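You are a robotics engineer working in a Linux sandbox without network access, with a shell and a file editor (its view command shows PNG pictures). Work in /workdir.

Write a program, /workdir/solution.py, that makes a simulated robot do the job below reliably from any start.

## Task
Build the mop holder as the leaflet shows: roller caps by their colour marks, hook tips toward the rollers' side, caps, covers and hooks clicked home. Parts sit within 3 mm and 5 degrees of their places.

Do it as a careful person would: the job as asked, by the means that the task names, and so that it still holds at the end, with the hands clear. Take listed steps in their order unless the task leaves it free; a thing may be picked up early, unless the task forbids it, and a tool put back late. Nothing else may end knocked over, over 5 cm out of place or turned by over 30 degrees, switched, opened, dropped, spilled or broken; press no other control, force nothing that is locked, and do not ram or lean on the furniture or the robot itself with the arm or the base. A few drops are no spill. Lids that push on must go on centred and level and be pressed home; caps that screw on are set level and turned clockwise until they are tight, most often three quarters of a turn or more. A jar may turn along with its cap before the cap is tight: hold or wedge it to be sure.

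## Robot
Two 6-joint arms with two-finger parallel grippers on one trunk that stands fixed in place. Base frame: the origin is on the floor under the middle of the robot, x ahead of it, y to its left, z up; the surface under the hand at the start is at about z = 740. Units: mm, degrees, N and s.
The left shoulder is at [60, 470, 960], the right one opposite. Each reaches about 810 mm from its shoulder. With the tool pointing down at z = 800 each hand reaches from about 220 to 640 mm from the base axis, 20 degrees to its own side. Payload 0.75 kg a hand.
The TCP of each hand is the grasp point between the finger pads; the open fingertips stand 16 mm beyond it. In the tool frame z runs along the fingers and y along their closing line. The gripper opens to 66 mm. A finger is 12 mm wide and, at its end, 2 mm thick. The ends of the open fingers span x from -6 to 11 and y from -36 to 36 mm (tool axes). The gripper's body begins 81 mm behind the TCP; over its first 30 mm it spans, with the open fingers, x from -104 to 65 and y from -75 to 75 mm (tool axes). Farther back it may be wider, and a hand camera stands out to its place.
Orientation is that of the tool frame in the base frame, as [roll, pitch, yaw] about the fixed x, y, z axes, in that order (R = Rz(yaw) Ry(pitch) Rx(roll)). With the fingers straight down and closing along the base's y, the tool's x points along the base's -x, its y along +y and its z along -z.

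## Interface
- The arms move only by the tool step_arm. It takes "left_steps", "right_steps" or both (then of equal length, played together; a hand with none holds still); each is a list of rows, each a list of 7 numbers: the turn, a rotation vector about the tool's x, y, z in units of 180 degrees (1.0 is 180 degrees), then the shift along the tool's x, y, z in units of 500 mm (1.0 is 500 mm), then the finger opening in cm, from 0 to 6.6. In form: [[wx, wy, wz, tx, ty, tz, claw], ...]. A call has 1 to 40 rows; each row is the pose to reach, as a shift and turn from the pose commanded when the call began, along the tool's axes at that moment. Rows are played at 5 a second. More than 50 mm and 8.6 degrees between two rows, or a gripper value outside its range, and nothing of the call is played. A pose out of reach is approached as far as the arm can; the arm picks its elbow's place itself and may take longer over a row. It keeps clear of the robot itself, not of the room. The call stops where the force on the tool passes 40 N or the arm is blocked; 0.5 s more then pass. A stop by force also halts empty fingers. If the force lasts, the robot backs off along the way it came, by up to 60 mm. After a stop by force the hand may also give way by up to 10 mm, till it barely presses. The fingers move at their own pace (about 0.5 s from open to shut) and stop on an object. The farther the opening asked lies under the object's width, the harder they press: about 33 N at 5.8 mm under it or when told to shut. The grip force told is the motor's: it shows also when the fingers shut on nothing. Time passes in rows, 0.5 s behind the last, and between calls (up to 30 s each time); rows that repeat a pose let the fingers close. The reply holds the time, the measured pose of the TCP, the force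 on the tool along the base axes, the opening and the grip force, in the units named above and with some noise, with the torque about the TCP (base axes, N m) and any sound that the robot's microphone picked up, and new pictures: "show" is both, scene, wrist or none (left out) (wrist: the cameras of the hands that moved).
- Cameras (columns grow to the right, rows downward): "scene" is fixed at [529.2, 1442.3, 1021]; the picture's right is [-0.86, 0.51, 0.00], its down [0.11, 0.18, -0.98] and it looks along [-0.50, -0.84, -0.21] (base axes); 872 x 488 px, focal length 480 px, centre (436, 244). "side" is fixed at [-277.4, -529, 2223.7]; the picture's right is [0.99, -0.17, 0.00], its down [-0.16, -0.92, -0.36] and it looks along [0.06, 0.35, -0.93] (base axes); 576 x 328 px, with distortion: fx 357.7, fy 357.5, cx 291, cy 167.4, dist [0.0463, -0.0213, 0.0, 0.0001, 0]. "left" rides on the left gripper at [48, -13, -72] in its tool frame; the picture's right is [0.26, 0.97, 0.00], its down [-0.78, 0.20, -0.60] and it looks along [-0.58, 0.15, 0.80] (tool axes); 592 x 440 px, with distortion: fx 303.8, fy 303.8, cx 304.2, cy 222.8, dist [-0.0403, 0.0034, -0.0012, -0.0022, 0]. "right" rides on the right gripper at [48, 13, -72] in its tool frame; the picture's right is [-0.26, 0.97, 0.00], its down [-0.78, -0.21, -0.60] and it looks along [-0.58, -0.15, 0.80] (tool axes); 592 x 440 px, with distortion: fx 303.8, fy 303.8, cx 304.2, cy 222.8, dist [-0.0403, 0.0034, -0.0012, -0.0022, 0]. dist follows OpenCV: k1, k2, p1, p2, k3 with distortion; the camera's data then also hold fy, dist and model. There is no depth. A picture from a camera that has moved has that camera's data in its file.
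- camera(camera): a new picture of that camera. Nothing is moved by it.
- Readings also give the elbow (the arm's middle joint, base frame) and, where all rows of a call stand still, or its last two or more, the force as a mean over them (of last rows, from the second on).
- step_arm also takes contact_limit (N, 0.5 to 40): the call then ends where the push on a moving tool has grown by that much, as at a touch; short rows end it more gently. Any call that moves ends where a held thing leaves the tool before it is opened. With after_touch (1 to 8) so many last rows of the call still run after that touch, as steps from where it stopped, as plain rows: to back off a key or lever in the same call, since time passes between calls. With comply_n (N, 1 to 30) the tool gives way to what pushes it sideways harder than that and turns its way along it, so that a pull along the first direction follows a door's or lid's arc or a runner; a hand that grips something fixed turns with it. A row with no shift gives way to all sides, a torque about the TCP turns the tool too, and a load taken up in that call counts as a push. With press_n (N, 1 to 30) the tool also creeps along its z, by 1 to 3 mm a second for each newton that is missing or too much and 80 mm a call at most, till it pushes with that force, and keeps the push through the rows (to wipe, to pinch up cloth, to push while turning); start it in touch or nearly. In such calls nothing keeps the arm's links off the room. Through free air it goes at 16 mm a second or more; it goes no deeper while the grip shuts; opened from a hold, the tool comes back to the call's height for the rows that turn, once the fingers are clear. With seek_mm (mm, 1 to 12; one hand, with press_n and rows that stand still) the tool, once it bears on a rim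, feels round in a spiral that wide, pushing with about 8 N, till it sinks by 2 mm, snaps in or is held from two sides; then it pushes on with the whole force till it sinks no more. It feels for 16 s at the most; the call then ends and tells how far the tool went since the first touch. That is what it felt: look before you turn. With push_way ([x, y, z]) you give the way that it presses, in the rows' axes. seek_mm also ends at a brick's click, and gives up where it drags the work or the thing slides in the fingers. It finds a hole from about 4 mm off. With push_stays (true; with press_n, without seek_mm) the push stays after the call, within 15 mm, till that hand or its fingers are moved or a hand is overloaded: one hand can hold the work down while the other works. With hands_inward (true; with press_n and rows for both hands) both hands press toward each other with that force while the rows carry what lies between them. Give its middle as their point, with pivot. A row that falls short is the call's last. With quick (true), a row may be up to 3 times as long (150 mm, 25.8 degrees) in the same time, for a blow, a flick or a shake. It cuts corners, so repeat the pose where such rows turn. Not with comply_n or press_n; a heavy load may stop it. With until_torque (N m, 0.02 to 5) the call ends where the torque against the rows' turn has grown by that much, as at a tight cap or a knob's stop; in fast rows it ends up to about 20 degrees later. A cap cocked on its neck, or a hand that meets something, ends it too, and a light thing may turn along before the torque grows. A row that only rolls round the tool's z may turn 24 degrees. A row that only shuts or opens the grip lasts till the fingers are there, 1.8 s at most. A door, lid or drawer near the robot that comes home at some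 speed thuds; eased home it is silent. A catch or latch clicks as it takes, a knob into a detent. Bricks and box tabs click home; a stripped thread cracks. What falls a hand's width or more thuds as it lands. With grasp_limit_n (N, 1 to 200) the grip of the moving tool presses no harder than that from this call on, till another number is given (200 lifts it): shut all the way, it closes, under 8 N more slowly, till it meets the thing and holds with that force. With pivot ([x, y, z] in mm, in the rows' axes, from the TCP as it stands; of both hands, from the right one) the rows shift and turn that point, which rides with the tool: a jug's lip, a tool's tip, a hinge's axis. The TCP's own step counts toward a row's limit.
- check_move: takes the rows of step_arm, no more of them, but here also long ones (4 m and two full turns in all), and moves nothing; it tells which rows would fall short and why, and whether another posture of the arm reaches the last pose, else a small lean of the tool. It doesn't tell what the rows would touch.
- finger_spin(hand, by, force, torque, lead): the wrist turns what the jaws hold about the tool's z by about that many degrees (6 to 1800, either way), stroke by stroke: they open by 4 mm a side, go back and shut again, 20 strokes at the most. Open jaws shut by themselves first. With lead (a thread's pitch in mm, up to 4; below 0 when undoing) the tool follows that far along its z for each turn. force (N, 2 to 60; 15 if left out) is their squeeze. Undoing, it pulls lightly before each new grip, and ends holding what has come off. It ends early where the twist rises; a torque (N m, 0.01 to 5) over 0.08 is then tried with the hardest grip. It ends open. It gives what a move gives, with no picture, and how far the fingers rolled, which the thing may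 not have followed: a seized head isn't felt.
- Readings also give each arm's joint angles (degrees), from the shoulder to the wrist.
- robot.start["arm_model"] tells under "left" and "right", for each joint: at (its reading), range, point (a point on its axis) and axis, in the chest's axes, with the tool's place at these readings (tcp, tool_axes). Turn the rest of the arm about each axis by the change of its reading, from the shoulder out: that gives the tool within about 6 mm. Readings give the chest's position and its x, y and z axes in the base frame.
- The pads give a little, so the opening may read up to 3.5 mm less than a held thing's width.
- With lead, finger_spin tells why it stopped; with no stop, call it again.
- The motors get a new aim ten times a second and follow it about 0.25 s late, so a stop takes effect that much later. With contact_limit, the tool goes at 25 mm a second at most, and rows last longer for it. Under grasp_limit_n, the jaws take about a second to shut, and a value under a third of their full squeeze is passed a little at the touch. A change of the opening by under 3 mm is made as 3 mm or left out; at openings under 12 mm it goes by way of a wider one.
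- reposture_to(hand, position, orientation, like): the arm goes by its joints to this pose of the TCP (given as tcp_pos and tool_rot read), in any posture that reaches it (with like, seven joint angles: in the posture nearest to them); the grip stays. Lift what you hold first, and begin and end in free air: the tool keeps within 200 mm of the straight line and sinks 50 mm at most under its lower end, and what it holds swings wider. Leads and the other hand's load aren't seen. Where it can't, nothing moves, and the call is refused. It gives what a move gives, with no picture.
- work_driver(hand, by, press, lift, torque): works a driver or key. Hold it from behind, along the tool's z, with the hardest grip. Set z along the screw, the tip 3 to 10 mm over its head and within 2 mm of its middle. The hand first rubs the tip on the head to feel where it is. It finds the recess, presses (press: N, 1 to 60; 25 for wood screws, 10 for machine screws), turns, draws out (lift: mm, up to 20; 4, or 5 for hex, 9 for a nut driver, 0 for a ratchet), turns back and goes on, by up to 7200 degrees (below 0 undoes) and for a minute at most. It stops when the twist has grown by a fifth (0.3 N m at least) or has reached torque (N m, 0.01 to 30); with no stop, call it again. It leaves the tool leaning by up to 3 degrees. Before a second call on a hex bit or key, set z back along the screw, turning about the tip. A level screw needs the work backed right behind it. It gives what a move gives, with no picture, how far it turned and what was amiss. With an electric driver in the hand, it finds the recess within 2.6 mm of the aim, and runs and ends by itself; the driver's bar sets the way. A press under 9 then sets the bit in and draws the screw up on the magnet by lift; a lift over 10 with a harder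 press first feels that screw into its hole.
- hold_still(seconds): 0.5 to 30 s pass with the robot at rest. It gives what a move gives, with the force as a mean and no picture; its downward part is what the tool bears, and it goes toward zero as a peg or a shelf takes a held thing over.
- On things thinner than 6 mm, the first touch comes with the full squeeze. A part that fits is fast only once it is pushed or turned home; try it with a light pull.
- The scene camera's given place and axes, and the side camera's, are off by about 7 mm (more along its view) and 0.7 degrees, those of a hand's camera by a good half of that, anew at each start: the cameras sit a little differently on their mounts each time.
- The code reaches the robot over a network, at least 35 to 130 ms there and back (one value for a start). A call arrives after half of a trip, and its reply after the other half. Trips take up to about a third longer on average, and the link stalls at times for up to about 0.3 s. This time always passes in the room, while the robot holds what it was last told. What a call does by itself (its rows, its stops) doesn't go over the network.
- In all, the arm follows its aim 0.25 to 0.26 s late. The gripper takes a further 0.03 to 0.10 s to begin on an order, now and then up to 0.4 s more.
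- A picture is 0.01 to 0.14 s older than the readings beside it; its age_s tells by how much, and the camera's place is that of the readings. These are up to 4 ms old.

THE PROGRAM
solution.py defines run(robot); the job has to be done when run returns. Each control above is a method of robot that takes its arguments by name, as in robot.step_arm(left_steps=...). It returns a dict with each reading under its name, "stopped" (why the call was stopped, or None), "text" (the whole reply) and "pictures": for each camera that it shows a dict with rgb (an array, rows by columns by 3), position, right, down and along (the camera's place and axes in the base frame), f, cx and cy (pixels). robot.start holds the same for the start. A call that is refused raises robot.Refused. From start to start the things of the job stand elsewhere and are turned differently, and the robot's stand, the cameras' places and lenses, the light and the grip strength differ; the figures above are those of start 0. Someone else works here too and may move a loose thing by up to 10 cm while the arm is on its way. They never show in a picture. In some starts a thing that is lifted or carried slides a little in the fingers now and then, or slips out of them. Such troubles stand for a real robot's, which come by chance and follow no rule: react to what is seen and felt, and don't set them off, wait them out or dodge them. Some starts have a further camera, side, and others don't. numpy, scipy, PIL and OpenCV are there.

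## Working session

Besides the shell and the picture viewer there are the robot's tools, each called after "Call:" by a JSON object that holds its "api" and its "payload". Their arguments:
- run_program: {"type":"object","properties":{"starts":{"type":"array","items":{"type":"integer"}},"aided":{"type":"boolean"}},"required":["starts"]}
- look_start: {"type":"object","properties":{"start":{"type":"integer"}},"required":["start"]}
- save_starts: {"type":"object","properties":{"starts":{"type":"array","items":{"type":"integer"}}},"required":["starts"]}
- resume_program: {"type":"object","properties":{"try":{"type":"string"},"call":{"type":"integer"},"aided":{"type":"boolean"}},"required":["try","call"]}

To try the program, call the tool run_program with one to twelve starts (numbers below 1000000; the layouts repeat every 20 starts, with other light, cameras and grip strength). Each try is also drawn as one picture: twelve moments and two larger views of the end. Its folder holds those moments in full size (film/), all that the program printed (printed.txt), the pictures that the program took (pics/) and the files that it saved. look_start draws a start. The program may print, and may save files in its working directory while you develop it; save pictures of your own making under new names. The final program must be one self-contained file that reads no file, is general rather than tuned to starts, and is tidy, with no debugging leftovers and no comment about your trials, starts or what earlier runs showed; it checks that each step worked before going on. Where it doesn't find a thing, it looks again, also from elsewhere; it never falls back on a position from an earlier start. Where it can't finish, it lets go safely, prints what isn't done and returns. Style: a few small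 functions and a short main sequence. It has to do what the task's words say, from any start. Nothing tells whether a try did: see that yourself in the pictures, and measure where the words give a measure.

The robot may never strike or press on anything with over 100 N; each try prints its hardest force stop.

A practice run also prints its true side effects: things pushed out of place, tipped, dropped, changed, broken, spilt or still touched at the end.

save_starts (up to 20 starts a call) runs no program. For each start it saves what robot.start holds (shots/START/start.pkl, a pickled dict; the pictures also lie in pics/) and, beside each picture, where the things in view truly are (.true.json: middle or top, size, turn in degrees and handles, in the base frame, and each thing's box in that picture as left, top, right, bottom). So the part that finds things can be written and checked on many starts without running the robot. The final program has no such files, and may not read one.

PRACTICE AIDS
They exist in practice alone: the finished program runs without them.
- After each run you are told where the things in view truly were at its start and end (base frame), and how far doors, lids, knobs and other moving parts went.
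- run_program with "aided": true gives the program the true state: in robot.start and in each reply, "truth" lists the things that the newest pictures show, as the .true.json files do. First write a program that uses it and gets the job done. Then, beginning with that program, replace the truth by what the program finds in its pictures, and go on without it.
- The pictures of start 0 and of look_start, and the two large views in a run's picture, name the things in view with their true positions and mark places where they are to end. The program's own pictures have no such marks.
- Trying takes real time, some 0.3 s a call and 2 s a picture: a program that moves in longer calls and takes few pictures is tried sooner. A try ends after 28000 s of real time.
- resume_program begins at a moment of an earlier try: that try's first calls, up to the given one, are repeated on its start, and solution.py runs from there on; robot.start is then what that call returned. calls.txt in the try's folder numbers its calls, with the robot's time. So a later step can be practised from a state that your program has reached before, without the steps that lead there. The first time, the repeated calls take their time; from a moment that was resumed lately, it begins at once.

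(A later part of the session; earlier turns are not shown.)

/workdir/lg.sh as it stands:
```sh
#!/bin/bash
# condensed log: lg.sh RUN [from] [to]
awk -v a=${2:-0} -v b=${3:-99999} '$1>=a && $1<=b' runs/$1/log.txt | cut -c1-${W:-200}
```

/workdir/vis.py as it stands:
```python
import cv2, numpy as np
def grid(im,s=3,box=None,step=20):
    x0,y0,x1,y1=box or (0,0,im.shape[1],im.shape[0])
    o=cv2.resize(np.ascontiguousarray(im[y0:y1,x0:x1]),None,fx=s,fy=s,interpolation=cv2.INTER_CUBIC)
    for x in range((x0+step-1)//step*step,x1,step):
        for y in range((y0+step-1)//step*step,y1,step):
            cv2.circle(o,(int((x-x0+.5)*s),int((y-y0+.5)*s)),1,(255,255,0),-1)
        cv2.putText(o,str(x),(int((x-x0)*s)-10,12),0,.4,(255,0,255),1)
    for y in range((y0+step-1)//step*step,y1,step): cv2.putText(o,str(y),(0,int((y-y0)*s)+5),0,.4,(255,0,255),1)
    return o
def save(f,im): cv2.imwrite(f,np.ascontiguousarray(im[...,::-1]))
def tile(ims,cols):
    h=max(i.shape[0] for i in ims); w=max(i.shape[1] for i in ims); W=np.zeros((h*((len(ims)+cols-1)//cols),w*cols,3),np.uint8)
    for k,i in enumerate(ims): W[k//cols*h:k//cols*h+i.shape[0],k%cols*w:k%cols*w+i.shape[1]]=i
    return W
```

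View /workdir/runs/027_start105/film.png

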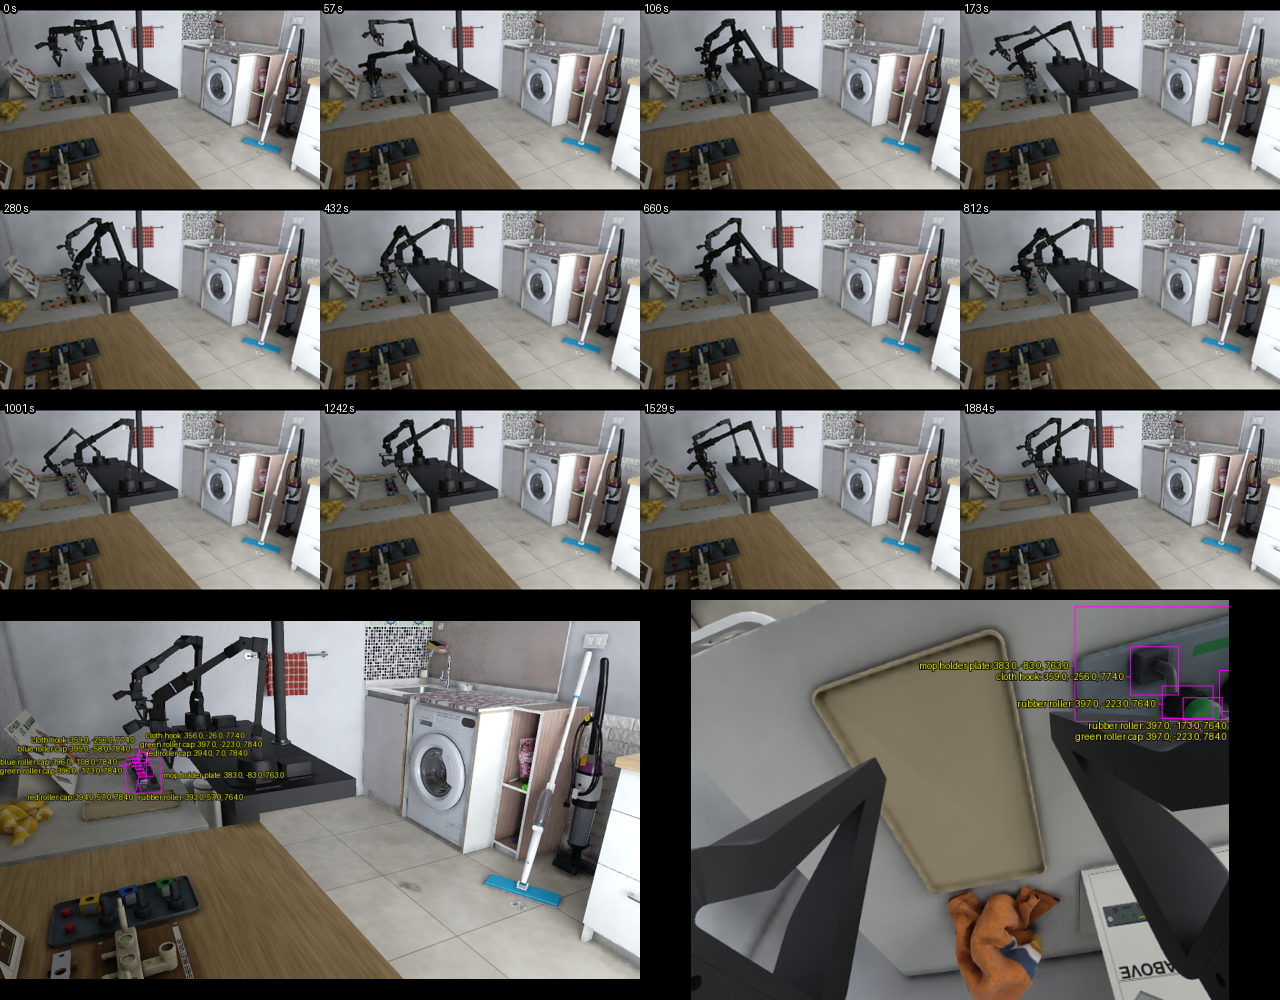

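```bash
cd /workdir && python3 redo.py 027_start105 1019 1023 1048 1101
```

```text
1019 co(307,0)81/94 ho_(388,44)45/85? 3
1023 ho_(354,-23)34/88? co(307,2)61/93? co(323,101)51/61? 4
1048 co(314,-5)76/98 co(321,106)47/65? 5
1101 co(395,127)73/98 co(415,371)24/88? co(424,367)26/96? co(634,-108)36/98? co(634,-93)34/99? co(634,-72)26/98? co(635,-49)42/97? co(634,-113)41/93? co(643,-30)51/93? co(636,-62)31/99? co(636,-46)42/97? co(635,-83)34/99? co(426,373)19/95? 16
```

View /workdir/v/a.png

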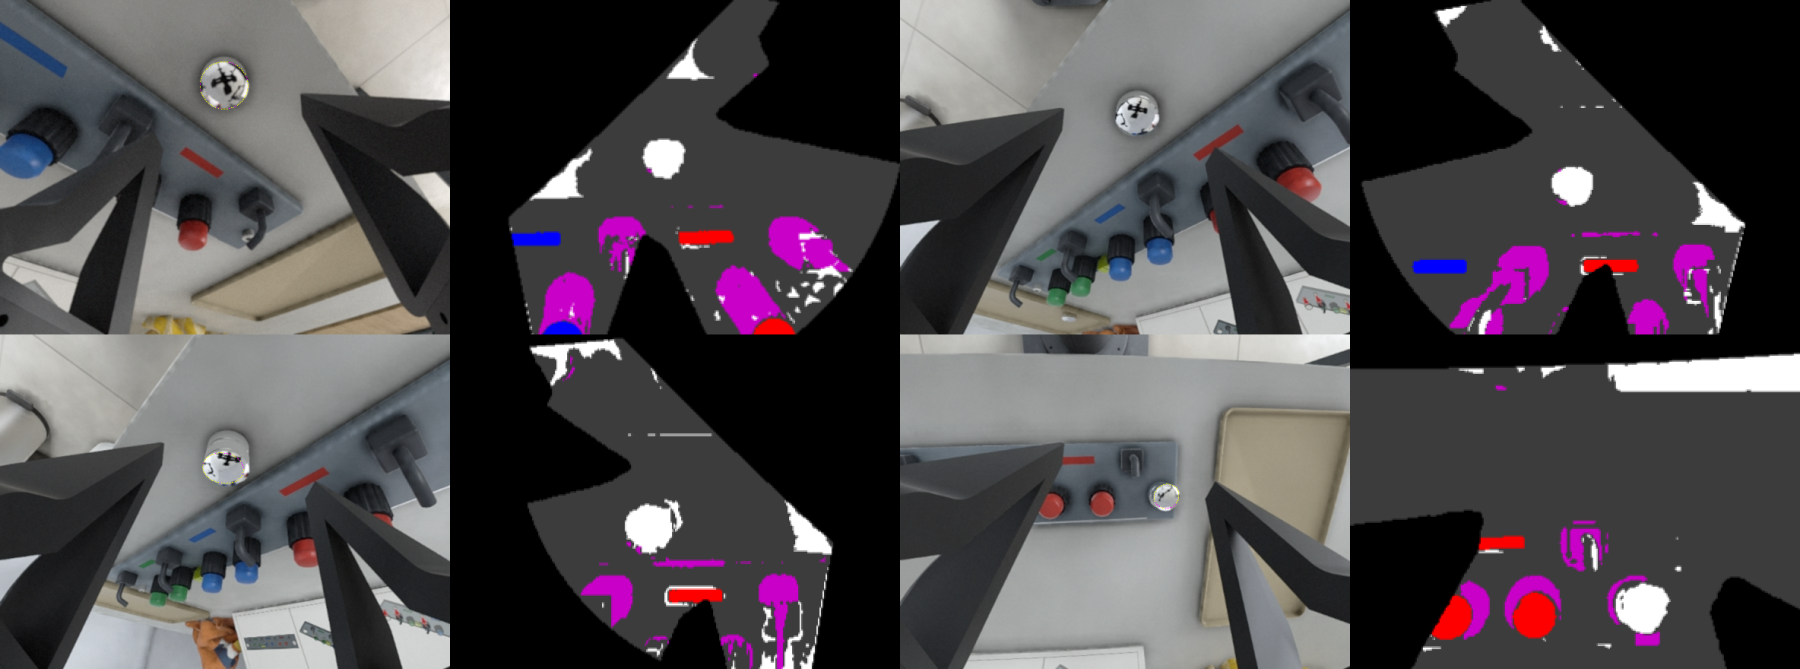

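```bash
cd /workdir && echo 108; ./lg.sh 027_start108 | grep -v "lower\|push\| plate " | awk '/RESULT hook/{n++} n>=3' | head -70
```

```text
108
 768    RESULT hook ok
 768 hook [172.5 -28. ] right cost 173.9 from [ 360.8 -386.7  754.8] to [ 430.  -330.   754.4]  lean -10.1 -10.1 yaw 35.1 155.1
 770    sees ho_(356,-395)66/94 co(456,-259)97/98 co(507,-377)89/72
 773    pick [0.8 0.1 0.9] width 21.3 moved [ 1.7 -4.   0.5]
 776    in hand 122 0.78 0.78 0.50 0.36 [ 0.9 -0.2 -0.8 -0.   0.3 -0.1] 
 783    down 1.5
 787    sees ho_(438,-332)91/95 co(455,-261)96/51? st(370,-207)0/0?
 787 hook [172.5 -28. ] right cost 42.1 from [ 431.  -329.3  755.8] to [ 430.  -330.   747.1]  lean 41.9 -30.0 yaw 156.1 150.0
 789    sees ho_(438,-331)86/96
 793    pick [ 0.2 -0.1 -0. ] width 21.4 moved [ 0.4  0.6 -0. ]
 796    in hand 83 0.98 0.82 0.45 0.39 [-0.1 -0.  -0.9 -0.  -0.4 -0. ] 
 802    down 2.4
 806    sees ho(432,-330)99/97
 806 hook [172.5 -28. ] right cost 5.2 from [ 432.2 -330.1  745.4] to [ 357.  -146.6  752. ] FINAL lean 10.0 10.0 yaw -26.3 92.5
 810    sees ho(431,-329)99/97 co(456,-260)94/92 co(508,-378)77/84?
 818    pick [0.2 0.5 0.1] width 21.4 moved [-0.9  1.  -0.2]
 821    in hand 91 0.81 0.81 0.20 0.30 [-2.2  0.2  0.3 -0.  -0.3 -0. ] 
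 837    heard snap
 842    RESULT hook ok
 842 cover [-205.   12.] right cost 21.2 from [ 456.1 -260.8  744.2] to [291.   0. 740.]  lean 9.9 10.0 yaw 30.0 60.0
 844    sees co(455,-260)99/94 co(508,-377)80/84
 849    pick [2.6 2.  5.1] width 0.0 moved [-0.2  0.2  0.1]
 853    sees co(459,-258)99/94 co(511,-375)91/89
 853 cover [-205.   12.] right cost 21.9 from [ 459.3 -258.6  744.3] to [291.   0. 740.]  lean 4.9 5.0 yaw 60.0 60.0
 855    sees co(459,-258)99/97
 858    pick [ 0.1 -0.7  0.7] width 26.7 moved [-0.1 -0.  -0.1]
 861    in hand 78 0.84 0.84 0.85 0.43 [-0.4 -0.1 -0.1 -0.  -0.2  0. ] 
 868    down -0.6
 872    sees co(291,0)82/90
 872 cover [-205.   12.] left cost 0.3 from [291.1   0.6 738.9] to [380.4 232.2 752. ] FINAL lean 5.0 5.0 yaw -60.0 -27.6
 876    sees 
 876    not there
 876 cover [-205.   12.] right cost 25.6 from [ 511.3 -375.9  744.4] to [291.   0. 740.]  lean 5.0 5.0 yaw 75.0 60.0
 880    sees co(511,-375)90/92
 885    pick [ 0.6  0.3 -0.2] width 27.0 moved [ 0.2  0.6 -0.1]
 888    in hand 69 0.71 0.85 0.78 0.69 [-0.5 -0.2 -0.  -0.   0.2  0. ] 
 892    down 12.4
 896    sees co(295,4)72/99
 896 cover [-205.   12.] left cost 2.8 from [295.8   4.8 740.9] to [380.4 232.2 752. ] FINAL lean -10.0 -10.0 yaw 30.0 -27.6
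 900    sees co(294,3)82/87
 908    pick [ 1.  -0.4  0.3] width 26.7 moved [-1.6 -1.1 -0. ]
 911    in hand 50 0.55 0.51 0.48 0.49 [-0.8  0.5 -0.2  0.1 -0.1  0. ] 
 914    in hand 39 0.44 0.46 0.52 0.54 [ 0.4 -0.1  0.  -0.  -0.  -0. ] 
 916    in hand 53 0.58 0.52 0.45 0.50 [-0.8  0.5 -0.3  0.1 -0.1  0. ] 
 930    heard snap
 935    RESULT cover ok
 935 no move for cover
 938    sees co(663,204)72/80?
 938 cover [205.  12.] left cost 42.3 from [663.9 204.8 740.3] to [291.   0. 740.]  lean 30.0 30.0 yaw -30.0 -120.0
 940    sees 
 940    not there
 940 no move for cover
 943    sees co(663,217)67/92?
 943 cover [205.  12.] left cost 39.6 from [663.3 217.3 740.3] to [291.   0. 740.]  lean 30.0 30.0 yaw -15.0 -120.0
 945    sees 
 945    not there
 945 no move for cover
 948    sees 
 950    sees 
 952    sees 
 954    sees 
 954 no move for cover
 956    sees 
 958    sees 
 960    sees 
 962    sees 
 962 no move for cover
 964    sees 
 966    sees co(383,255)75/99
 966 cover [205.  12.] left cost 62.8 from [383.3 256.  740.4] to [291.   0. 740.]  lean -0.0 0.0 yaw -90.0 -60.0
```

```bash
cd /workdir && echo 108; ./lg.sh 027_start108 | grep " plate " | awk '{print}' | awk 'NR<30 || NR%6==0' | cut -c1-100; grep -n "holds\|tray" runs/027_start108/log.txt
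```

```text
108
   5    plate 303 0.95 [ 444.2   45.5 -115.9] [-35.8  45.5 -25.9]
   7    plate 403 0.96 [ 444.    45.7 -116.2] [-0.3  0.1 -0.3]
   9    plate 478 0.93 [ 444.2   46.  -116. ] [0.3 0.3 0.2]
  11    plate 396 0.92 [ 445.6   45.4 -116.2] [ 1.3 -0.6 -0.2]
  16    plate 288 0.99 [ 456.    37.7 -120. ] [10.5 -7.8 -3.8]
  18    plate 447 0.97 [ 456.1   38.3 -117.6] [0.1 0.6 2.4]
  20    plate 265 0.97 [ 457.4   37.5 -117.6] [ 1.3 -0.8 -0. ]
  22    plate 260 0.98 [ 458.2   37.8 -117.5] [0.7 0.3 0.1]
  30    plate 239 0.97 [ 458.2   37.8 -117.7] [ 0.1 -0.  -0.2]
  37    plate 305 0.98 [ 449.1   42.9 -116.7] [-9.1  5.1  1. ]
  39    plate 359 0.96 [ 448.8   43.4 -116.6] [-0.3  0.5  0.1]
  59    plate 261 0.97 [377.1  28.  -87.6] [ 1.3 -3.9  1.6]
  63    plate 370 0.88 [375.6  27.6 -87.3] [-1.5 -0.4  0.3]
  90    plate 202 0.94 [376.2  28.5 -87.3] [ 0.6  0.9 -0. ]
 111    plate 380 0.83 [376.7  28.3 -87.4] [ 0.5 -0.2 -0.1]
 125    plate 122 0.60 [378.   27.5 -87.5] [ 1.3 -0.8 -0.2]
 148    plate 264 0.88 [378.7  26.4 -87.6] [ 0.6 -1.1 -0. ]
 157    plate 202 0.70 [378.8  26.2 -87.6] [ 0.2 -0.1 -0. ]
 185    plate 340 0.87 [378.9  25.9 -87.7] [ 0.  -0.4 -0. ]
 195    plate 252 0.86 [379.1  25.6 -87.6] [ 0.2 -0.2  0. ]
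 215    plate 411 0.91 [379.3  25.2 -87.6] [ 0.2 -0.5  0. ]
 223    plate 209 0.90 [379.3  25.  -87.6] [ 0.  -0.1  0. ]
 247    plate 357 0.87 [378.5  24.  -87.7] [-0.8 -1.  -0.1]
 284    plate 264 0.98 [378.2  24.  -87.7] [-0.3 -0.  -0. ]
 307    plate 394 0.91 [379.6  25.7 -87.5] [1.3 1.8 0.2]
 343    plate 186 0.94 [379.5  25.6 -87.5] [-0.1 -0.2 -0. ]
 370    plate 302 0.93 [379.7  26.1 -87.5] [0.1 0.6 0. ]
 380    plate 145 0.55 [379.8  26.2 -87.5] [ 0.1  0.1 -0. ]
 383    plate 178 0.91 [379.7  26.4 -87.5] [0.1 0.3 0. ]
 385    plate 137 0.53 [379.7  26.3 -87.5] [-0.  -0.1 -0. ]
 447    plate 245 0.77 [379.7  26.  -87.4] [0.  0.1 0.1]
 563    plate 203 0.88 [377.6  28.7 -87.6] [-0.6 -0.3  0.2]
 745    plate 301 0.80 [377.5  27.3 -87.6] [-0.7  0.2 -0.1]
 916    plate 76 0.58 [377.   26.1 -87.5] [ 0.2 -0.1  0.1]
11:  25 left tray [433.4 382.2] -0.6
12:  27 right tray [ 442.3 -317. ] 1.9
14:  35 left holds 9.3
17:  41 right holds 9.4
```

```bash
cd /workdir && ./lg.sh 027_start108 916 | grep -v "lower\|push\|sees $\|no move" | cut -c1-170 | tail -60; tail -5 runs/027_start108/printed.txt
```

```text
1018    sees le(408,-222)95/90? gr(406,-261)67/77? st(443,-295)0/0? st(422,-344)0/0? st(422,-247)0/0? st(426,-315)0/0?
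1020    sees le(407,-215)80/87? gr(404,-246)74/85? st(423,-264)0/0? st(420,-345)0/0? st(444,-311)0/0? st(424,-244)0/0? st(425,-296)0/0?
1022    sees st(428,-311)0/0? st(442,-299)0/0?
1026    sees st(308,23)0/0? st(276,-39)0/0?
1040    sees ho(416,-359)68/86 co(289,20)74/99 st(385,-189)0/0? st(267,-46)0/0? st(358,-238)0/0? st(339,-94)0/0? st(372,-163)0/0?
1040 cover [205.  12.] right cost 12.4 from [289.1  20.3 739.8] to [ 399.  -177.3  752. ] FINAL lean -10.0 -10.0 yaw 180.0 17.9
1042    sees co(285,11)72/85 st(317,-40)0/0? st(313,-67)0/0?
1042    not there
1042 cover [205.  12.] right cost 11.9 from [285.6  11.4 739.8] to [ 399.  -177.3  752. ] FINAL lean -10.0 -10.0 yaw 165.0 17.9
1044    sees co(286,15)65/85 st(277,-43)0/0? st(313,-56)0/0?
1049    pick [0.4 0.4 8.3] width 0.0 moved [1.2 3.7 0.6]
1053    sees co(295,15)67/99 st(279,-33)0/0? st(318,19)0/0?
1053 cover [205.  12.] right cost 18.6 from [295.4  15.9 740.2] to [ 399.  -177.3  752. ] FINAL lean 20.0 20.0 yaw 30.0 -162.1
1055    sees st(320,-54)0/0? st(329,-90)0/0?
1055    not there
1067    sees le(415,-219)79/96 st(340,-100)0/0? st(432,-290)0/0? st(321,-146)0/0? st(337,-81)0/0? st(390,-193)0/0? st(420,-258)0/0? st(442,-309)0/0?
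1069    sees le(408,-220)99/89? gr(406,-259)75/72? st(438,-290)0/0? st(421,-341)0/0? st(423,-245)0/0? st(425,-313)0/0?
1071    sees le(407,-212)82/87? gr(405,-243)67/77? st(418,-341)0/0? st(423,-258)0/0? st(445,-307)0/0? st(424,-294)0/0?
1073    sees st(428,-308)0/0? st(417,-358)0/0? st(442,-296)0/0?
1077    sees st(279,-34)0/0? st(318,14)0/0?
1091    sees ho_(413,-353)80/97 co(293,31)75/97 st(386,-186)0/0? st(272,-42)0/0? st(359,-235)0/0? st(341,-91)0/0? st(375,-161)0/0? st(396,-200)0/0?
1091 cover [205.  12.] right cost 81.0 from [293.8  31.9 740.3] to [ 399.  -177.3  752. ] FINAL lean -10.0 -10.0 yaw -180.0 2.9
1093    sees st(321,-37)0/0? st(314,-64)0/0?
1093    not there
1105    sees le(416,-221)84/96 st(339,-100)0/0? st(431,-291)0/0? st(322,-146)0/0? st(337,-82)0/0? st(392,-191)0/0? st(419,-258)0/0? st(442,-309)0/0?
1107    sees le(408,-220)95/88? gr(406,-259)78/71? st(441,-292)0/0? st(420,-341)0/0? st(423,-245)0/0? st(425,-313)0/0?
1109    sees le(407,-212)82/87? gr(405,-243)77/82? st(419,-342)0/0? st(424,-258)0/0? st(445,-308)0/0? st(425,-295)0/0?
1111    sees st(427,-308)0/0? st(416,-358)0/0? st(442,-297)0/0?
1115    sees co(296,12)66/99 st(280,-35)0/0?
1115 cover [205.  12.] right cost 57.3 from [296.6  12.9 740.1] to [ 399.  -177.3  752. ] FINAL lean 25.0 25.0 yaw 105.0 92.9
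1118    sees st(275,-42)0/0? st(316,-54)0/0? st(320,-33)0/0? st(331,-17)0/0?
1118    not there
1130    sees le(416,-221)79/96 st(340,-100)0/0? st(431,-291)0/0? st(321,-146)0/0? st(338,-81)0/0? st(390,-193)0/0? st(419,-258)0/0? st(442,-309)0/0?
1132    sees le(408,-220)97/90? gr(406,-259)81/70? st(442,-293)0/0? st(421,-344)0/0? st(425,-253)0/0? st(425,-313)0/0?
1134    sees ho(413,-345)86/73? le(407,-213)80/87 gr(405,-243)73/83? st(422,-261)0/0? st(445,-308)0/0? st(425,-295)0/0?
1136    sees st(428,-309)0/0? st(416,-358)0/0? st(442,-297)0/0?
1140    sees st(278,-32)0/0?
1154    sees ho_(414,-352)82/98 co(293,32)74/97 st(385,-186)0/0? st(273,-41)0/0? st(359,-235)0/0? st(342,-90)0/0? st(374,-161)0/0?
1154 cover [205.  12.] right cost 26.0 from [293.9  32.4 740.2] to [ 399.  -177.3  752. ] FINAL lean 25.0 25.0 yaw 30.0 -177.1
1156    not there
1168    sees le(415,-219)75/97 st(339,-99)0/0? st(432,-290)0/0? st(320,-146)0/0? st(336,-81)0/0? st(390,-194)0/0? st(419,-259)0/0? st(442,-309)0/0?
1170    sees le(408,-220)95/88? gr(406,-259)80/68? st(440,-291)0/0? st(421,-342)0/0? st(423,-245)0/0? st(425,-313)0/0?
1172    sees le(407,-212)79/87? gr(405,-243)72/77? st(418,-342)0/0? st(423,-258)0/0? st(444,-308)0/0? st(424,-294)0/0?
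1174    sees st(427,-307)0/0? st(417,-358)0/0? st(442,-296)0/0?
1178    sees st(279,-32)0/0?
1192    sees ho_(414,-353)85/98 st(386,-186)0/0? st(268,-41)0/0? st(360,-250)0/0? st(342,-90)0/0? st(375,-161)0/0? st(396,-200)0/0?
1194    sees co(300,14)66/99 gr(435,-293)99/71? st(334,-83)0/0? st(413,-261)0/0? st(364,-235)0/0? st(384,-203)0/0? st(404,-198)0/0? st(377,-147)0/0? st(315,-129)0/0? st(3
1194 cover [205.  12.] right cost 84.9 from [300.1  14.5 740.1] to [ 399.  -177.3  752. ] FINAL lean -10.0 -10.0 yaw -180.0 -12.1
1196    sees st(276,-26)0/0? st(324,-36)0/0? st(314,-61)0/0?
1196    not there
1208    sees le(416,-221)77/96 st(340,-99)0/0? st(431,-291)0/0? st(319,-146)0/0? st(337,-81)0/0? st(390,-193)0/0? st(420,-258)0/0? st(442,-308)0/0?
1210    sees le(409,-220)95/90? gr(427,-314)67/99 gr(406,-259)72/72? st(442,-292)0/0? st(422,-342)0/0? st(426,-255)0/0?
1212    sees le(408,-213)76/83? gr(405,-243)75/70? st(422,-261)0/0? st(419,-341)0/0? st(445,-307)0/0? st(425,-295)0/0?
1214    sees st(428,-309)0/0? st(416,-358)0/0? st(442,-297)0/0?
1218    sees st(279,-34)0/0? st(312,30)0/0?
1232    sees ho_(413,-352)78/98 st(384,-187)0/0? st(272,-41)0/0? st(358,-236)0/0? st(342,-91)0/0? st(375,-161)0/0? st(396,-199)0/0?
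1234    sees gr(435,-294)99/51? st(334,-83)0/0? st(414,-263)0/0? st(363,-236)0/0? st(384,-204)0/0? st(315,-129)0/0? st(316,-36)0/0? st(377,-148)0/0? st(403,-200)0/0? st(3
1236    sees st(374,-167)0/0?
1238    sees le(413,-228)99/95 st(435,-299)0/0? st(414,-341)0/0? st(424,-252)0/0? st(392,-187)0/0? st(377,-238)0/0? st(406,-252)0/0? st(383,-209)0/0? st(412,-274)0/0? st(
1244    sees st(436,-308)0/0? st(412,-355)0/0? st(427,-278)0/0?
Not done: no cover was found within reach
```

View /workdir/runs/027_start108/film.png

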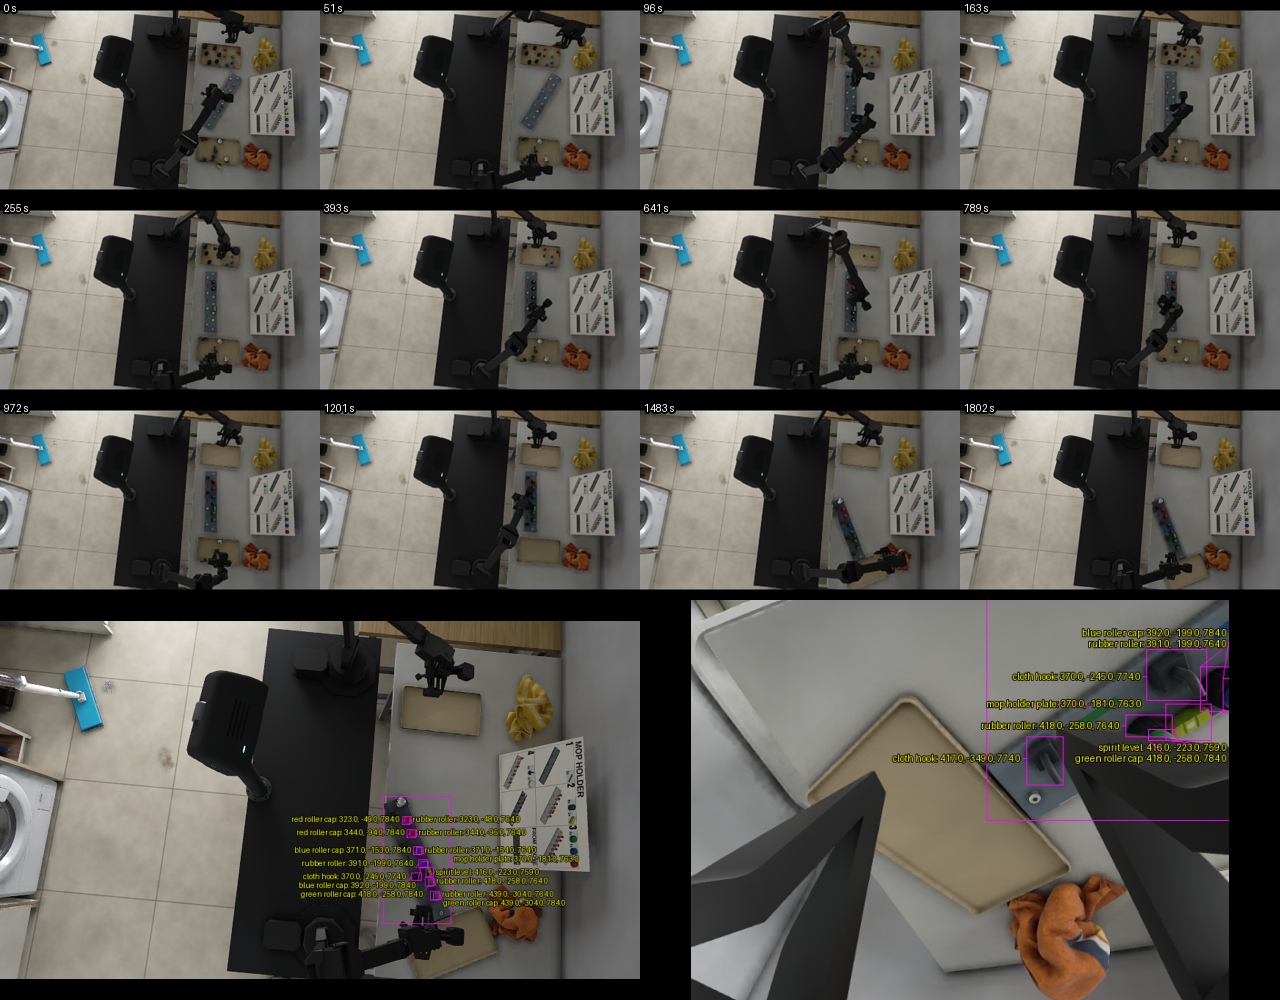

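```bash
cd /workdir && ./lg.sh 027_start108 960 1018 | grep -v "sees $\|no move" | cut -c1-170 
```

```text
 966    sees co(383,255)75/99
 966 cover [205.  12.] left cost 62.8 from [383.3 256.  740.4] to [291.   0. 740.]  lean -0.0 0.0 yaw -90.0 -60.0
 968    sees co(377,224)66/99
 968    not there
 968 cover [205.  12.] left cost 24.5 from [377.2 224.9 751.9] to [291.   0. 740.]  lean 5.0 5.0 yaw -90.0 -60.0
 971    sees co(380,225)66/98 st(399,243)0/0?
 976    pick [-0.4  0.2  0. ] width 26.6 moved [3.4 0.2 0.2]
 979    in hand 36 0.40 0.44 0.49 0.42 [-0.1 -0.4 -0.1 -0.  -0.1  0. ] 
 981       lower [ 0.9 -0.9 12. ] 4.3 [-1.8, 1.5, 4.7]
 982       lower [ 1.5 -2.  12.1] 9.4 [-1.4, 4.2, 7.6]
 983       lower [ 1.6 -2.  12. ] 14.3 [-3.9, 8.1, 11.0]
 983    down 12.0
 987    sees ho_(316,-151)72/73? co(297,0)72/99 st(310,-50)0/0? st(333,-108)0/0? st(328,-48)0/0? st(324,-71)0/0? st(349,-124)0/0? st(339,-88)0/0? st(365,-130)0/0?
 987 cover [205.  12.] right cost 0.5 from [298.    0.  740.1] to [ 399.  -177.3  752. ] FINAL lean 5.0 5.0 yaw 60.0 47.9
 991    sees co(295,16)70/75 st(334,-93)0/0? st(307,-55)0/0? st(328,-55)0/0? st(347,-55)0/0? st(362,-106)0/0?
 991    not there
 991 cover [205.  12.] right cost 0.9 from [295.2  16.8 740. ] to [ 399.  -177.3  752. ] FINAL lean 10.0 10.0 yaw 60.0 47.9
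 993    sees co(299,14)67/93 st(308,-53)0/0? st(330,-56)0/0? st(351,-58)0/0?
1000    pick [1.9 3.9 8.9] width 0.0 moved [ 3.8 -2.3 -0.1]
1004    sees st(330,-55)0/0? st(350,-59)0/0?
1016    sees le(415,-224)71/96 re(335,-74)65/75? st(338,-103)0/0? st(433,-292)0/0? st(318,-150)0/0? st(389,-196)0/0? st(419,-262)0/0? st(442,-312)0/0?
1018    sees le(408,-222)95/90? gr(406,-261)67/77? st(443,-295)0/0? st(422,-344)0/0? st(422,-247)0/0? st(426,-315)0/0?
```

```bash
cd /workdir && for r in 106 112 110; do echo "== $r"; ./lg.sh 027_start$r | grep -v "lower\|push\| plate " | awk '/RESULT (red|green|blue)/{n++} n>=6' | cut -c1-190 | tail -42; done
```

```text
== 106
 761    pick [-0.4  0.5  9. ] width 0.0 moved [-0.2  0.1  0.1]
 765    sees ho(246,-2)82/97
 765 hook [ 57.5 -28. ] left cost 20.7 from [246.1  -2.4 740. ] to [363.7  86.5 752. ] FINAL lean -5.0 -5.0 yaw -92.6 87.3
 767    sees ho(246,-2)76/91 st(317,-90)0/0?
 775    pick [-1.2  3.1  5.7] width 0.0 moved [0.3 0.1 0.1]
 779    sees ho(250,-3)77/92
 779 hook [ 57.5 -28. ] left cost 21.2 from [250.6  -3.2 739.4] to [363.7  86.5 752. ] FINAL lean -5.1 -5.0 yaw 85.5 -92.7
 781    sees ho(249,-3)71/95
 789    pick [-1.1  2.8  7.4] width 0.0 moved [-1.2  0.1  0.3]
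 793    sees ho(247,-2)67/94
 793 hook [ 57.5 -28. ] left cost 22.4 from [247.2  -2.2 739.8] to [363.7  86.5 752. ] FINAL lean 10.0 10.0 yaw 178.0 -2.7
 796    sees ho(247,-2)90/94
 804    pick [-0.8  1.2  8.3] width 0.0 moved [ 0.4 -0.5  0.1]
 808    sees ho(247,-2)87/96
 808 hook [ 57.5 -28. ] left cost 26.1 from [247.6  -2.1 739.7] to [363.7  86.5 752. ] FINAL lean 25.0 25.0 yaw -92.2 87.3
 810    sees ho(247,-2)99/96
 818    pick [ 0.3  5.2 18.8] width 0.0 moved [ 0.4 -0.1  0.7]
 822    sees ho(247,-1)90/94
 822 hook [ 57.5 -28. ] left cost 27.2 from [248.   -1.8 740.8] to [363.7  86.5 752. ] FINAL lean 5.1 5.0 yaw -3.3 177.3
 824    sees ho(248,-1)85/95
 832    pick [-1.9  4.7 15.6] width 0.0 moved [ 0.4  0.1 -1.1]
 836    sees ho(248,-1)79/95
 836 hook [ 57.5 -28. ] left cost 34.0 from [248.3  -1.6 739.8] to [363.7  86.5 752. ] FINAL lean 25.0 25.0 yaw 177.4 -2.7
 838    sees ho(248,-1)99/94
 846    pick [-0.7  2.  15. ] width 0.0 moved [-0.3 -0.2  0.3]
 850    sees ho(247,-2)90/95
 850 hook [ 57.5 -28. ] left cost 34.9 from [247.5  -2.2 740. ] to [363.7  86.5 752. ] FINAL lean -5.0 -5.0 yaw 177.5 -2.7
 852    sees ho(247,-2)72/96
 860    pick [-1.7  5.6 15.1] width 0.0 moved [-0.1 -0.4 -0.5]
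 864    sees ho(246,-2)91/96
 864 hook [ 57.5 -28. ] left cost 36.7 from [246.6  -2.8 739. ] to [363.7  86.5 752. ] FINAL lean 10.1 10.0 yaw -92.7 87.3
 866    sees ho(247,-2)91/93
 874    pick [-3.2  4.4 16.8] width 0.0 moved [1.3 0.5 1.5]
 878    sees ho(248,-7)82/93
 878 hook [ 57.5 -28. ] left cost 7.1 from [248.1  -7.7 739.7] to [363.7  86.5 752. ] FINAL lean 10.0 10.0 yaw -102.9 87.3
 880    sees ho(248,-7)88/97
 888    pick [ 8.5 -4.9 35.2] width 0.0 moved [ 0.  -0.1  0.7]
 892    sees ho(245,-7)74/88
 892 hook [ 57.5 -28. ] left cost 10.6 from [245.9  -7.1 740. ] to [363.7  86.5 752. ] FINAL lean 9.9 10.0 yaw 73.1 -92.7
 894    sees ho(246,-6)88/96
 902    pick [-1.   2.9 14.3] width 0.0 moved [ 0.7  0.3 -0.2]
 906    sees ho(246,-6)80/95
== 112
 762    pick [ 0.2 -0.1 -0.5] width 24.3 moved [ 0.8  0.6 -0.1]
 766    sees ho_(293,-265)82/95
 766 hook [ 57.5 -28. ] right cost 136.3 from [ 285.2 -265.7  755.1] to [ 434.  -342.   748.4]  lean 34.0 -30.0 yaw -177.2 -90.0
 769    sees ho_(294,-264)88/97 ho_(315,-353)99/89?
 774    pick [ 0.7  0.4 -0.1] width 24.3 moved [0.9 0.3 0.6]
 778    sees ho_(293,-265)84/97
 778 hook [ 57.5 -28. ] right cost 152.0 from [ 285.1 -265.9  755.2] to [ 434.  -342.   754.5]  lean -10.0 -10.0 yaw 3.0 3.0
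 781    sees ho_(293,-266)86/95 co(417,-288)90/81
 785    pick [-0.5 -0.5 -0.8] width 24.3 moved [ 0.6 -1.3 -0.2]
 789    sees ho_(293,-269)85/97 co(417,-289)84/85
 789 hook [ 57.5 -28. ] right cost 71.6 from [ 285.2 -270.1  755.5] to [ 438.  -344.   747.1]  lean -30.0 42.0 yaw 4.6 90.0
 792    sees ho_(292,-268)75/98 co(416,-288)96/89
 797    pick [ 0.3  0.4 -0.2] width 24.3 moved [-0.8  0.7 -0.5]
 801    sees ho_(292,-270)75/98 co(416,-290)97/88
 801 hook [ 57.5 -28. ] right cost 101.6 from [ 284.3 -270.7  755.6] to [ 438.  -344.   747.1]  lean -30.0 42.0 yaw 4.1 90.0
 803    sees ho_(292,-269)76/98 co(417,-289)96/89
 807    pick [0.1 0.3 0.3] width 24.3 moved [ 0.1  0.3 -0. ]
 811    sees ho_(292,-270)76/98 co(417,-290)96/88
 811 hook [ 57.5 -28. ] right cost 104.6 from [ 284.4 -271.6  755.8] to [ 436.  -345.   747.1]  lean 41.9 -30.0 yaw -175.9 -90.0
 814    sees ho_(292,-270)86/97 ho_(316,-356)99/88?
 818    pick [ 0.1  0.3 -0.4] width 24.3 moved [ 0.4  0.7 -0.1]
 822    sees st(290,-273)0/0? st(307,-268)0/0?
 822 hook [ 57.5 -28. ] right cost 131.7 from [ 284.8 -270.9  755.7] to [ 436.  -345.   747.1]  lean -30.0 42.0 yaw 4.0 90.0
 825    sees ho_(291,-271)80/98 co(416,-290)93/88
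 829    pick [-0.3 -0.3 -0.6] width 24.3 moved [-1.2 -1.1 -0.2]
 833    sees ho_(291,-273)77/98 co(416,-291)95/87
 833 hook [ 57.5 -28. ] right cost 104.9 from [ 283.5 -274.2  755.8] to [ 434.  -347.   747.1]  lean 42.0 -30.0 yaw -175.0 -90.0
 836    sees ho_(292,-272)87/97 ho_(315,-357)99/87?
 840    pick [ 0.1  0.6 -0.6] width 24.5 moved [0.8 1.1 0. ]
 844    sees ho_(292,-272)77/64?
 844 hook [ 57.5 -28. ] right cost 133.8 from [ 284.3 -273.   755.8] to [ 434.  -347.   748.4]  lean -22.0 42.0 yaw 4.7 90.0
 847    sees ho_(291,-273)79/98 co(416,-292)96/87
 852    pick [-0.2  0.2  0.4] width 24.3 moved [-0.5 -1.3 -0.9]
 856    sees ho_(291,-274)74/98 co(416,-292)88/85
 856 hook [ 57.5 -28. ] right cost 105.0 from [ 283.4 -275.4  756. ] to [ 439.  -346.   747.1]  lean 41.9 -30.0 yaw -174.7 -90.0
 859    sees ho_(292,-273)88/97 ho_(316,-358)99/88?
 863    pick [0.5 0.4 0. ] width 24.3 moved [ 0.8  0.8 -0.4]
 867    sees st(287,-276)0/0? st(305,-272)0/0?
 867 hook [ 57.5 -28. ] right cost 153.0 from [ 284.2 -274.5  755.6] to [ 439.  -346.   754.5]  lean -0.0 -0.0 yaw 5.0 5.0
 870    sees ho_(291,-276)93/97 co(415,-294)82/82
 873    pick [-0.5 -0.5  0.4] width 24.3 moved [-1.  -2.7 -0.3]
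 877    sees ho_(291,-277)92/97 ho_(315,-362)91/58? co(416,-294)72/84
== 110
 844 hook [172.5 -28. ] right cost 157.3 from [ 457.9 -468.3  750.4] to [365.    0.  744.4]  lean -30.0 34.0 yaw -2.7 120.0
 846    sees co(576,-434)80/90 st(464,-468)0/0? st(484,-464)0/0?
 846    not there
 846 no move for hook
 848    sees 
 850    sees 
 852    sees 
 854    sees 
 854 no move for hook
 857    sees ho_(465,-468)71/67 co(565,-376)80/88
 857 hook [172.5 -28. ] right cost 187.3 from [ 457.7 -468.4  750.3] to [365.    0.  744.4]  lean -30.0 34.0 yaw -2.5 120.0
 859    sees co(576,-434)78/90 st(464,-468)0/0? st(483,-464)0/0?
 859    not there
 859 no move for hook
 861    sees 
 863    sees 
 865    sees 
 867    sees 
 867 no move for hook
 870    sees co(565,-376)82/86 co(738,-241)66/86? st(465,-464)0/0? st(483,-461)0/0?
 872    sees co(565,-376)93/95 co(579,-433)99/96 st(478,-462)0/0?
 874    sees co(565,-377)95/96 co(578,-433)91/95 st(478,-464)0/0?
 876    sees co(564,-376)88/90 co(578,-433)90/87 st(466,-469)0/0? st(484,-464)0/0?
 876 no move for hook
 878    sees 
 880    sees st(453,44)0/0?
 882    sees 
 884    sees 
 886    sees 
 888    sees 
 890    sees 
 892    sees 
 892 no move for hook
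 894    sees 
 896    sees st(453,45)0/0?
 898    sees 
 900    sees co(565,-376)79/95 co(579,-432)99/98 st(773,-69)0/0? st(779,-50)0/0?
 902    sees 
 904    sees 
 906    sees st(463,-469)0/0? st(483,-466)0/0?
 908    sees co(565,-376)88/91 co(578,-433)76/87 st(462,-467)0/0? st(482,-465)0/0?
 908 no move for hook
```

```bash
cd /workdir && ./lg.sh 027_start106 690 762| grep -v "lower\|push\| plate " | cut -c1-190; sed -n 755,762p runs/027_start106/calls.txt | cut -c1-400; grep "tray" runs/027_start106/log.txt; cat dbg.py
```

```text
 693    pick [ 0.7  0.7 11.2] width 0.0 moved [ 0.3  0.5 -0.3]
 697    sees ho(245,2)83/97 st(307,65)0/0?
 697 hook [ 57.5 -28. ] left cost 26.0 from [245.1   2.6 738.9] to [363.7  86.5 752. ] FINAL lean 24.9 25.0 yaw -150.0 -2.7
 699    sees ho(244,1)98/95
 707    pick [ 1.5 -0.4 12.2] width 0.0 moved [-0.7 -0.9  1.3]
 711    sees ho(244,1)99/96
 711 hook [ 57.5 -28. ] right cost 30.7 from [244.5   1.8 740.1] to [246.   0. 740.]  lean 9.9 10.0 yaw 120.0 90.0
 715    sees ho(244,2)98/96
 721    pick [-0.4  0.1 -0.6] width 21.3 moved [ 0.   1.1 -0.1]
 724    in hand 80 0.82 0.82 0.75 0.12 [-0.5  0.1  0.1  0.  -0.2 -0. ] 
 731    down 4.3
 735    sees ho(246,0)84/95
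 735 hook [ 57.5 -28. ] left cost 6.5 from [246.7  -0.9 739.9] to [363.7  86.5 752. ] FINAL lean 10.0 10.0 yaw -90.5 87.3
 739    sees ho(246,-1)89/95
 747    pick [-0.4  4.3  6.5] width 0.0 moved [ 0.  -0.8  0.4]
 751    sees ho(246,-2)81/94
 751 hook [ 57.5 -28. ] left cost 11.9 from [246.1  -2.1 740.3] to [363.7  86.5 752. ] FINAL lean 10.0 10.0 yaw 88.2 -92.7
 753    sees ho(245,-1)91/96
 761    pick [-0.4  0.5  9. ] width 0.0 moved [-0.2  0.1  0.1]
755 1024.6 s step_arm
756 1025.4 s step_arm
757 1026.2 s step_arm
758 1028.2 s step_arm
759 1029.0 s step_arm
760 1029.8 s step_arm
761 1030.6 s step_arm
762 1031.6 s step_arm
  27 left tray [417.6 368.3] -6.4
  35 right tray [ 377.3 -326.8] -0.6
import pickle, time, numpy as np, cv2
from vis import *
np.set_printoptions(precision=1,suppress=True,linewidth=190)
class D: robot=None; shots=[]; ims={}; lines=[]; views=[]
class Rec:
    """wraps the robot and counts calls"""
    def __init__(s,robot): s.r=robot; s.start=robot.start; s.Refused=robot.Refused; s.n=0; s.log=[]; s.pics=0; D.robot=s
    def __getattr__(s,n):
        def f(**kw):
            r=getattr(s.r,n)(**kw); s.n+=1; s.pics+=n=='camera'; s.last=r
            if 'truth' in r and r['truth']: s.truth=r['truth']
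            s.log.append((n,kw,{k:v for k,v in r.items() if k not in('pictures','truth')})); return r
        return f
def say(*a):
    a=['%.1f'%x if isinstance(x,(float,np.floating)) else x for x in a]
    line='%4d '%(D.robot.n if D.robot else 0)+' '.join(map(str,a))
    if D.robot:
        with open('log.txt','a') as f: f.write(line+'\n')
def drawfit(v,fit,s=2,box=None,o=None):
    if o is None: o=cv2.resize(v.rgb,None,fx=s,fy=s,interpolation=cv2.INTER_CUBIC)
    if hasattr(fit,'dbg'):
        for p,g in zip(fit.dbg[0],fit.dbg[4]): cv2.circle(o,tuple(np.round((p+.5)*s-.5).astype(int)),0 if s==1 else 1,(255,255,0) if g else (255,0,255),-1)
    if box: o=o[box[1]*s:box[3]*s,box[0]*s:box[2]*s]
    return o
def pack(v):
    return dict(rgb=v.rgb,f=v.f,cx=v.centre[0],cy=v.centre[1],dist=v.dist,q=v.q,side=v.arm.side,opening=v.opening,mount=v.arm.mount.copy(),cam=v.camera(),cast=v.arm.cast,errors=v.arm.errors.copy())
def note(v,*fits,**extra):
    """remember a view with the fits drawn on it"""
    if not D.robot: return
    if not hasattr(v,'key'):
        v.key=D.robot.n; p=pack(v); p['rgb']=cv2.imencode('.png',v.rgb)[1]; p['fits']=[]; v.pk=p; D.shots.append((v.key,p))
    v.pk['fits']+=[(f.dbg[0].astype(np.float32),f.dbg[4]) for f in fits if hasattr(f,'dbg')]; v.pk.update(extra); v.pk['cam']=v.camera()
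def dump():
    pickle.dump((D.robot.log,D.shots,None),open('log.pkl','wb'))
```

```bash
cd /workdir && python3 off.py 027_start112 766 769 781 792 027_start110 846 857 872 874 027_start106 810
```

```text
(no output)
```

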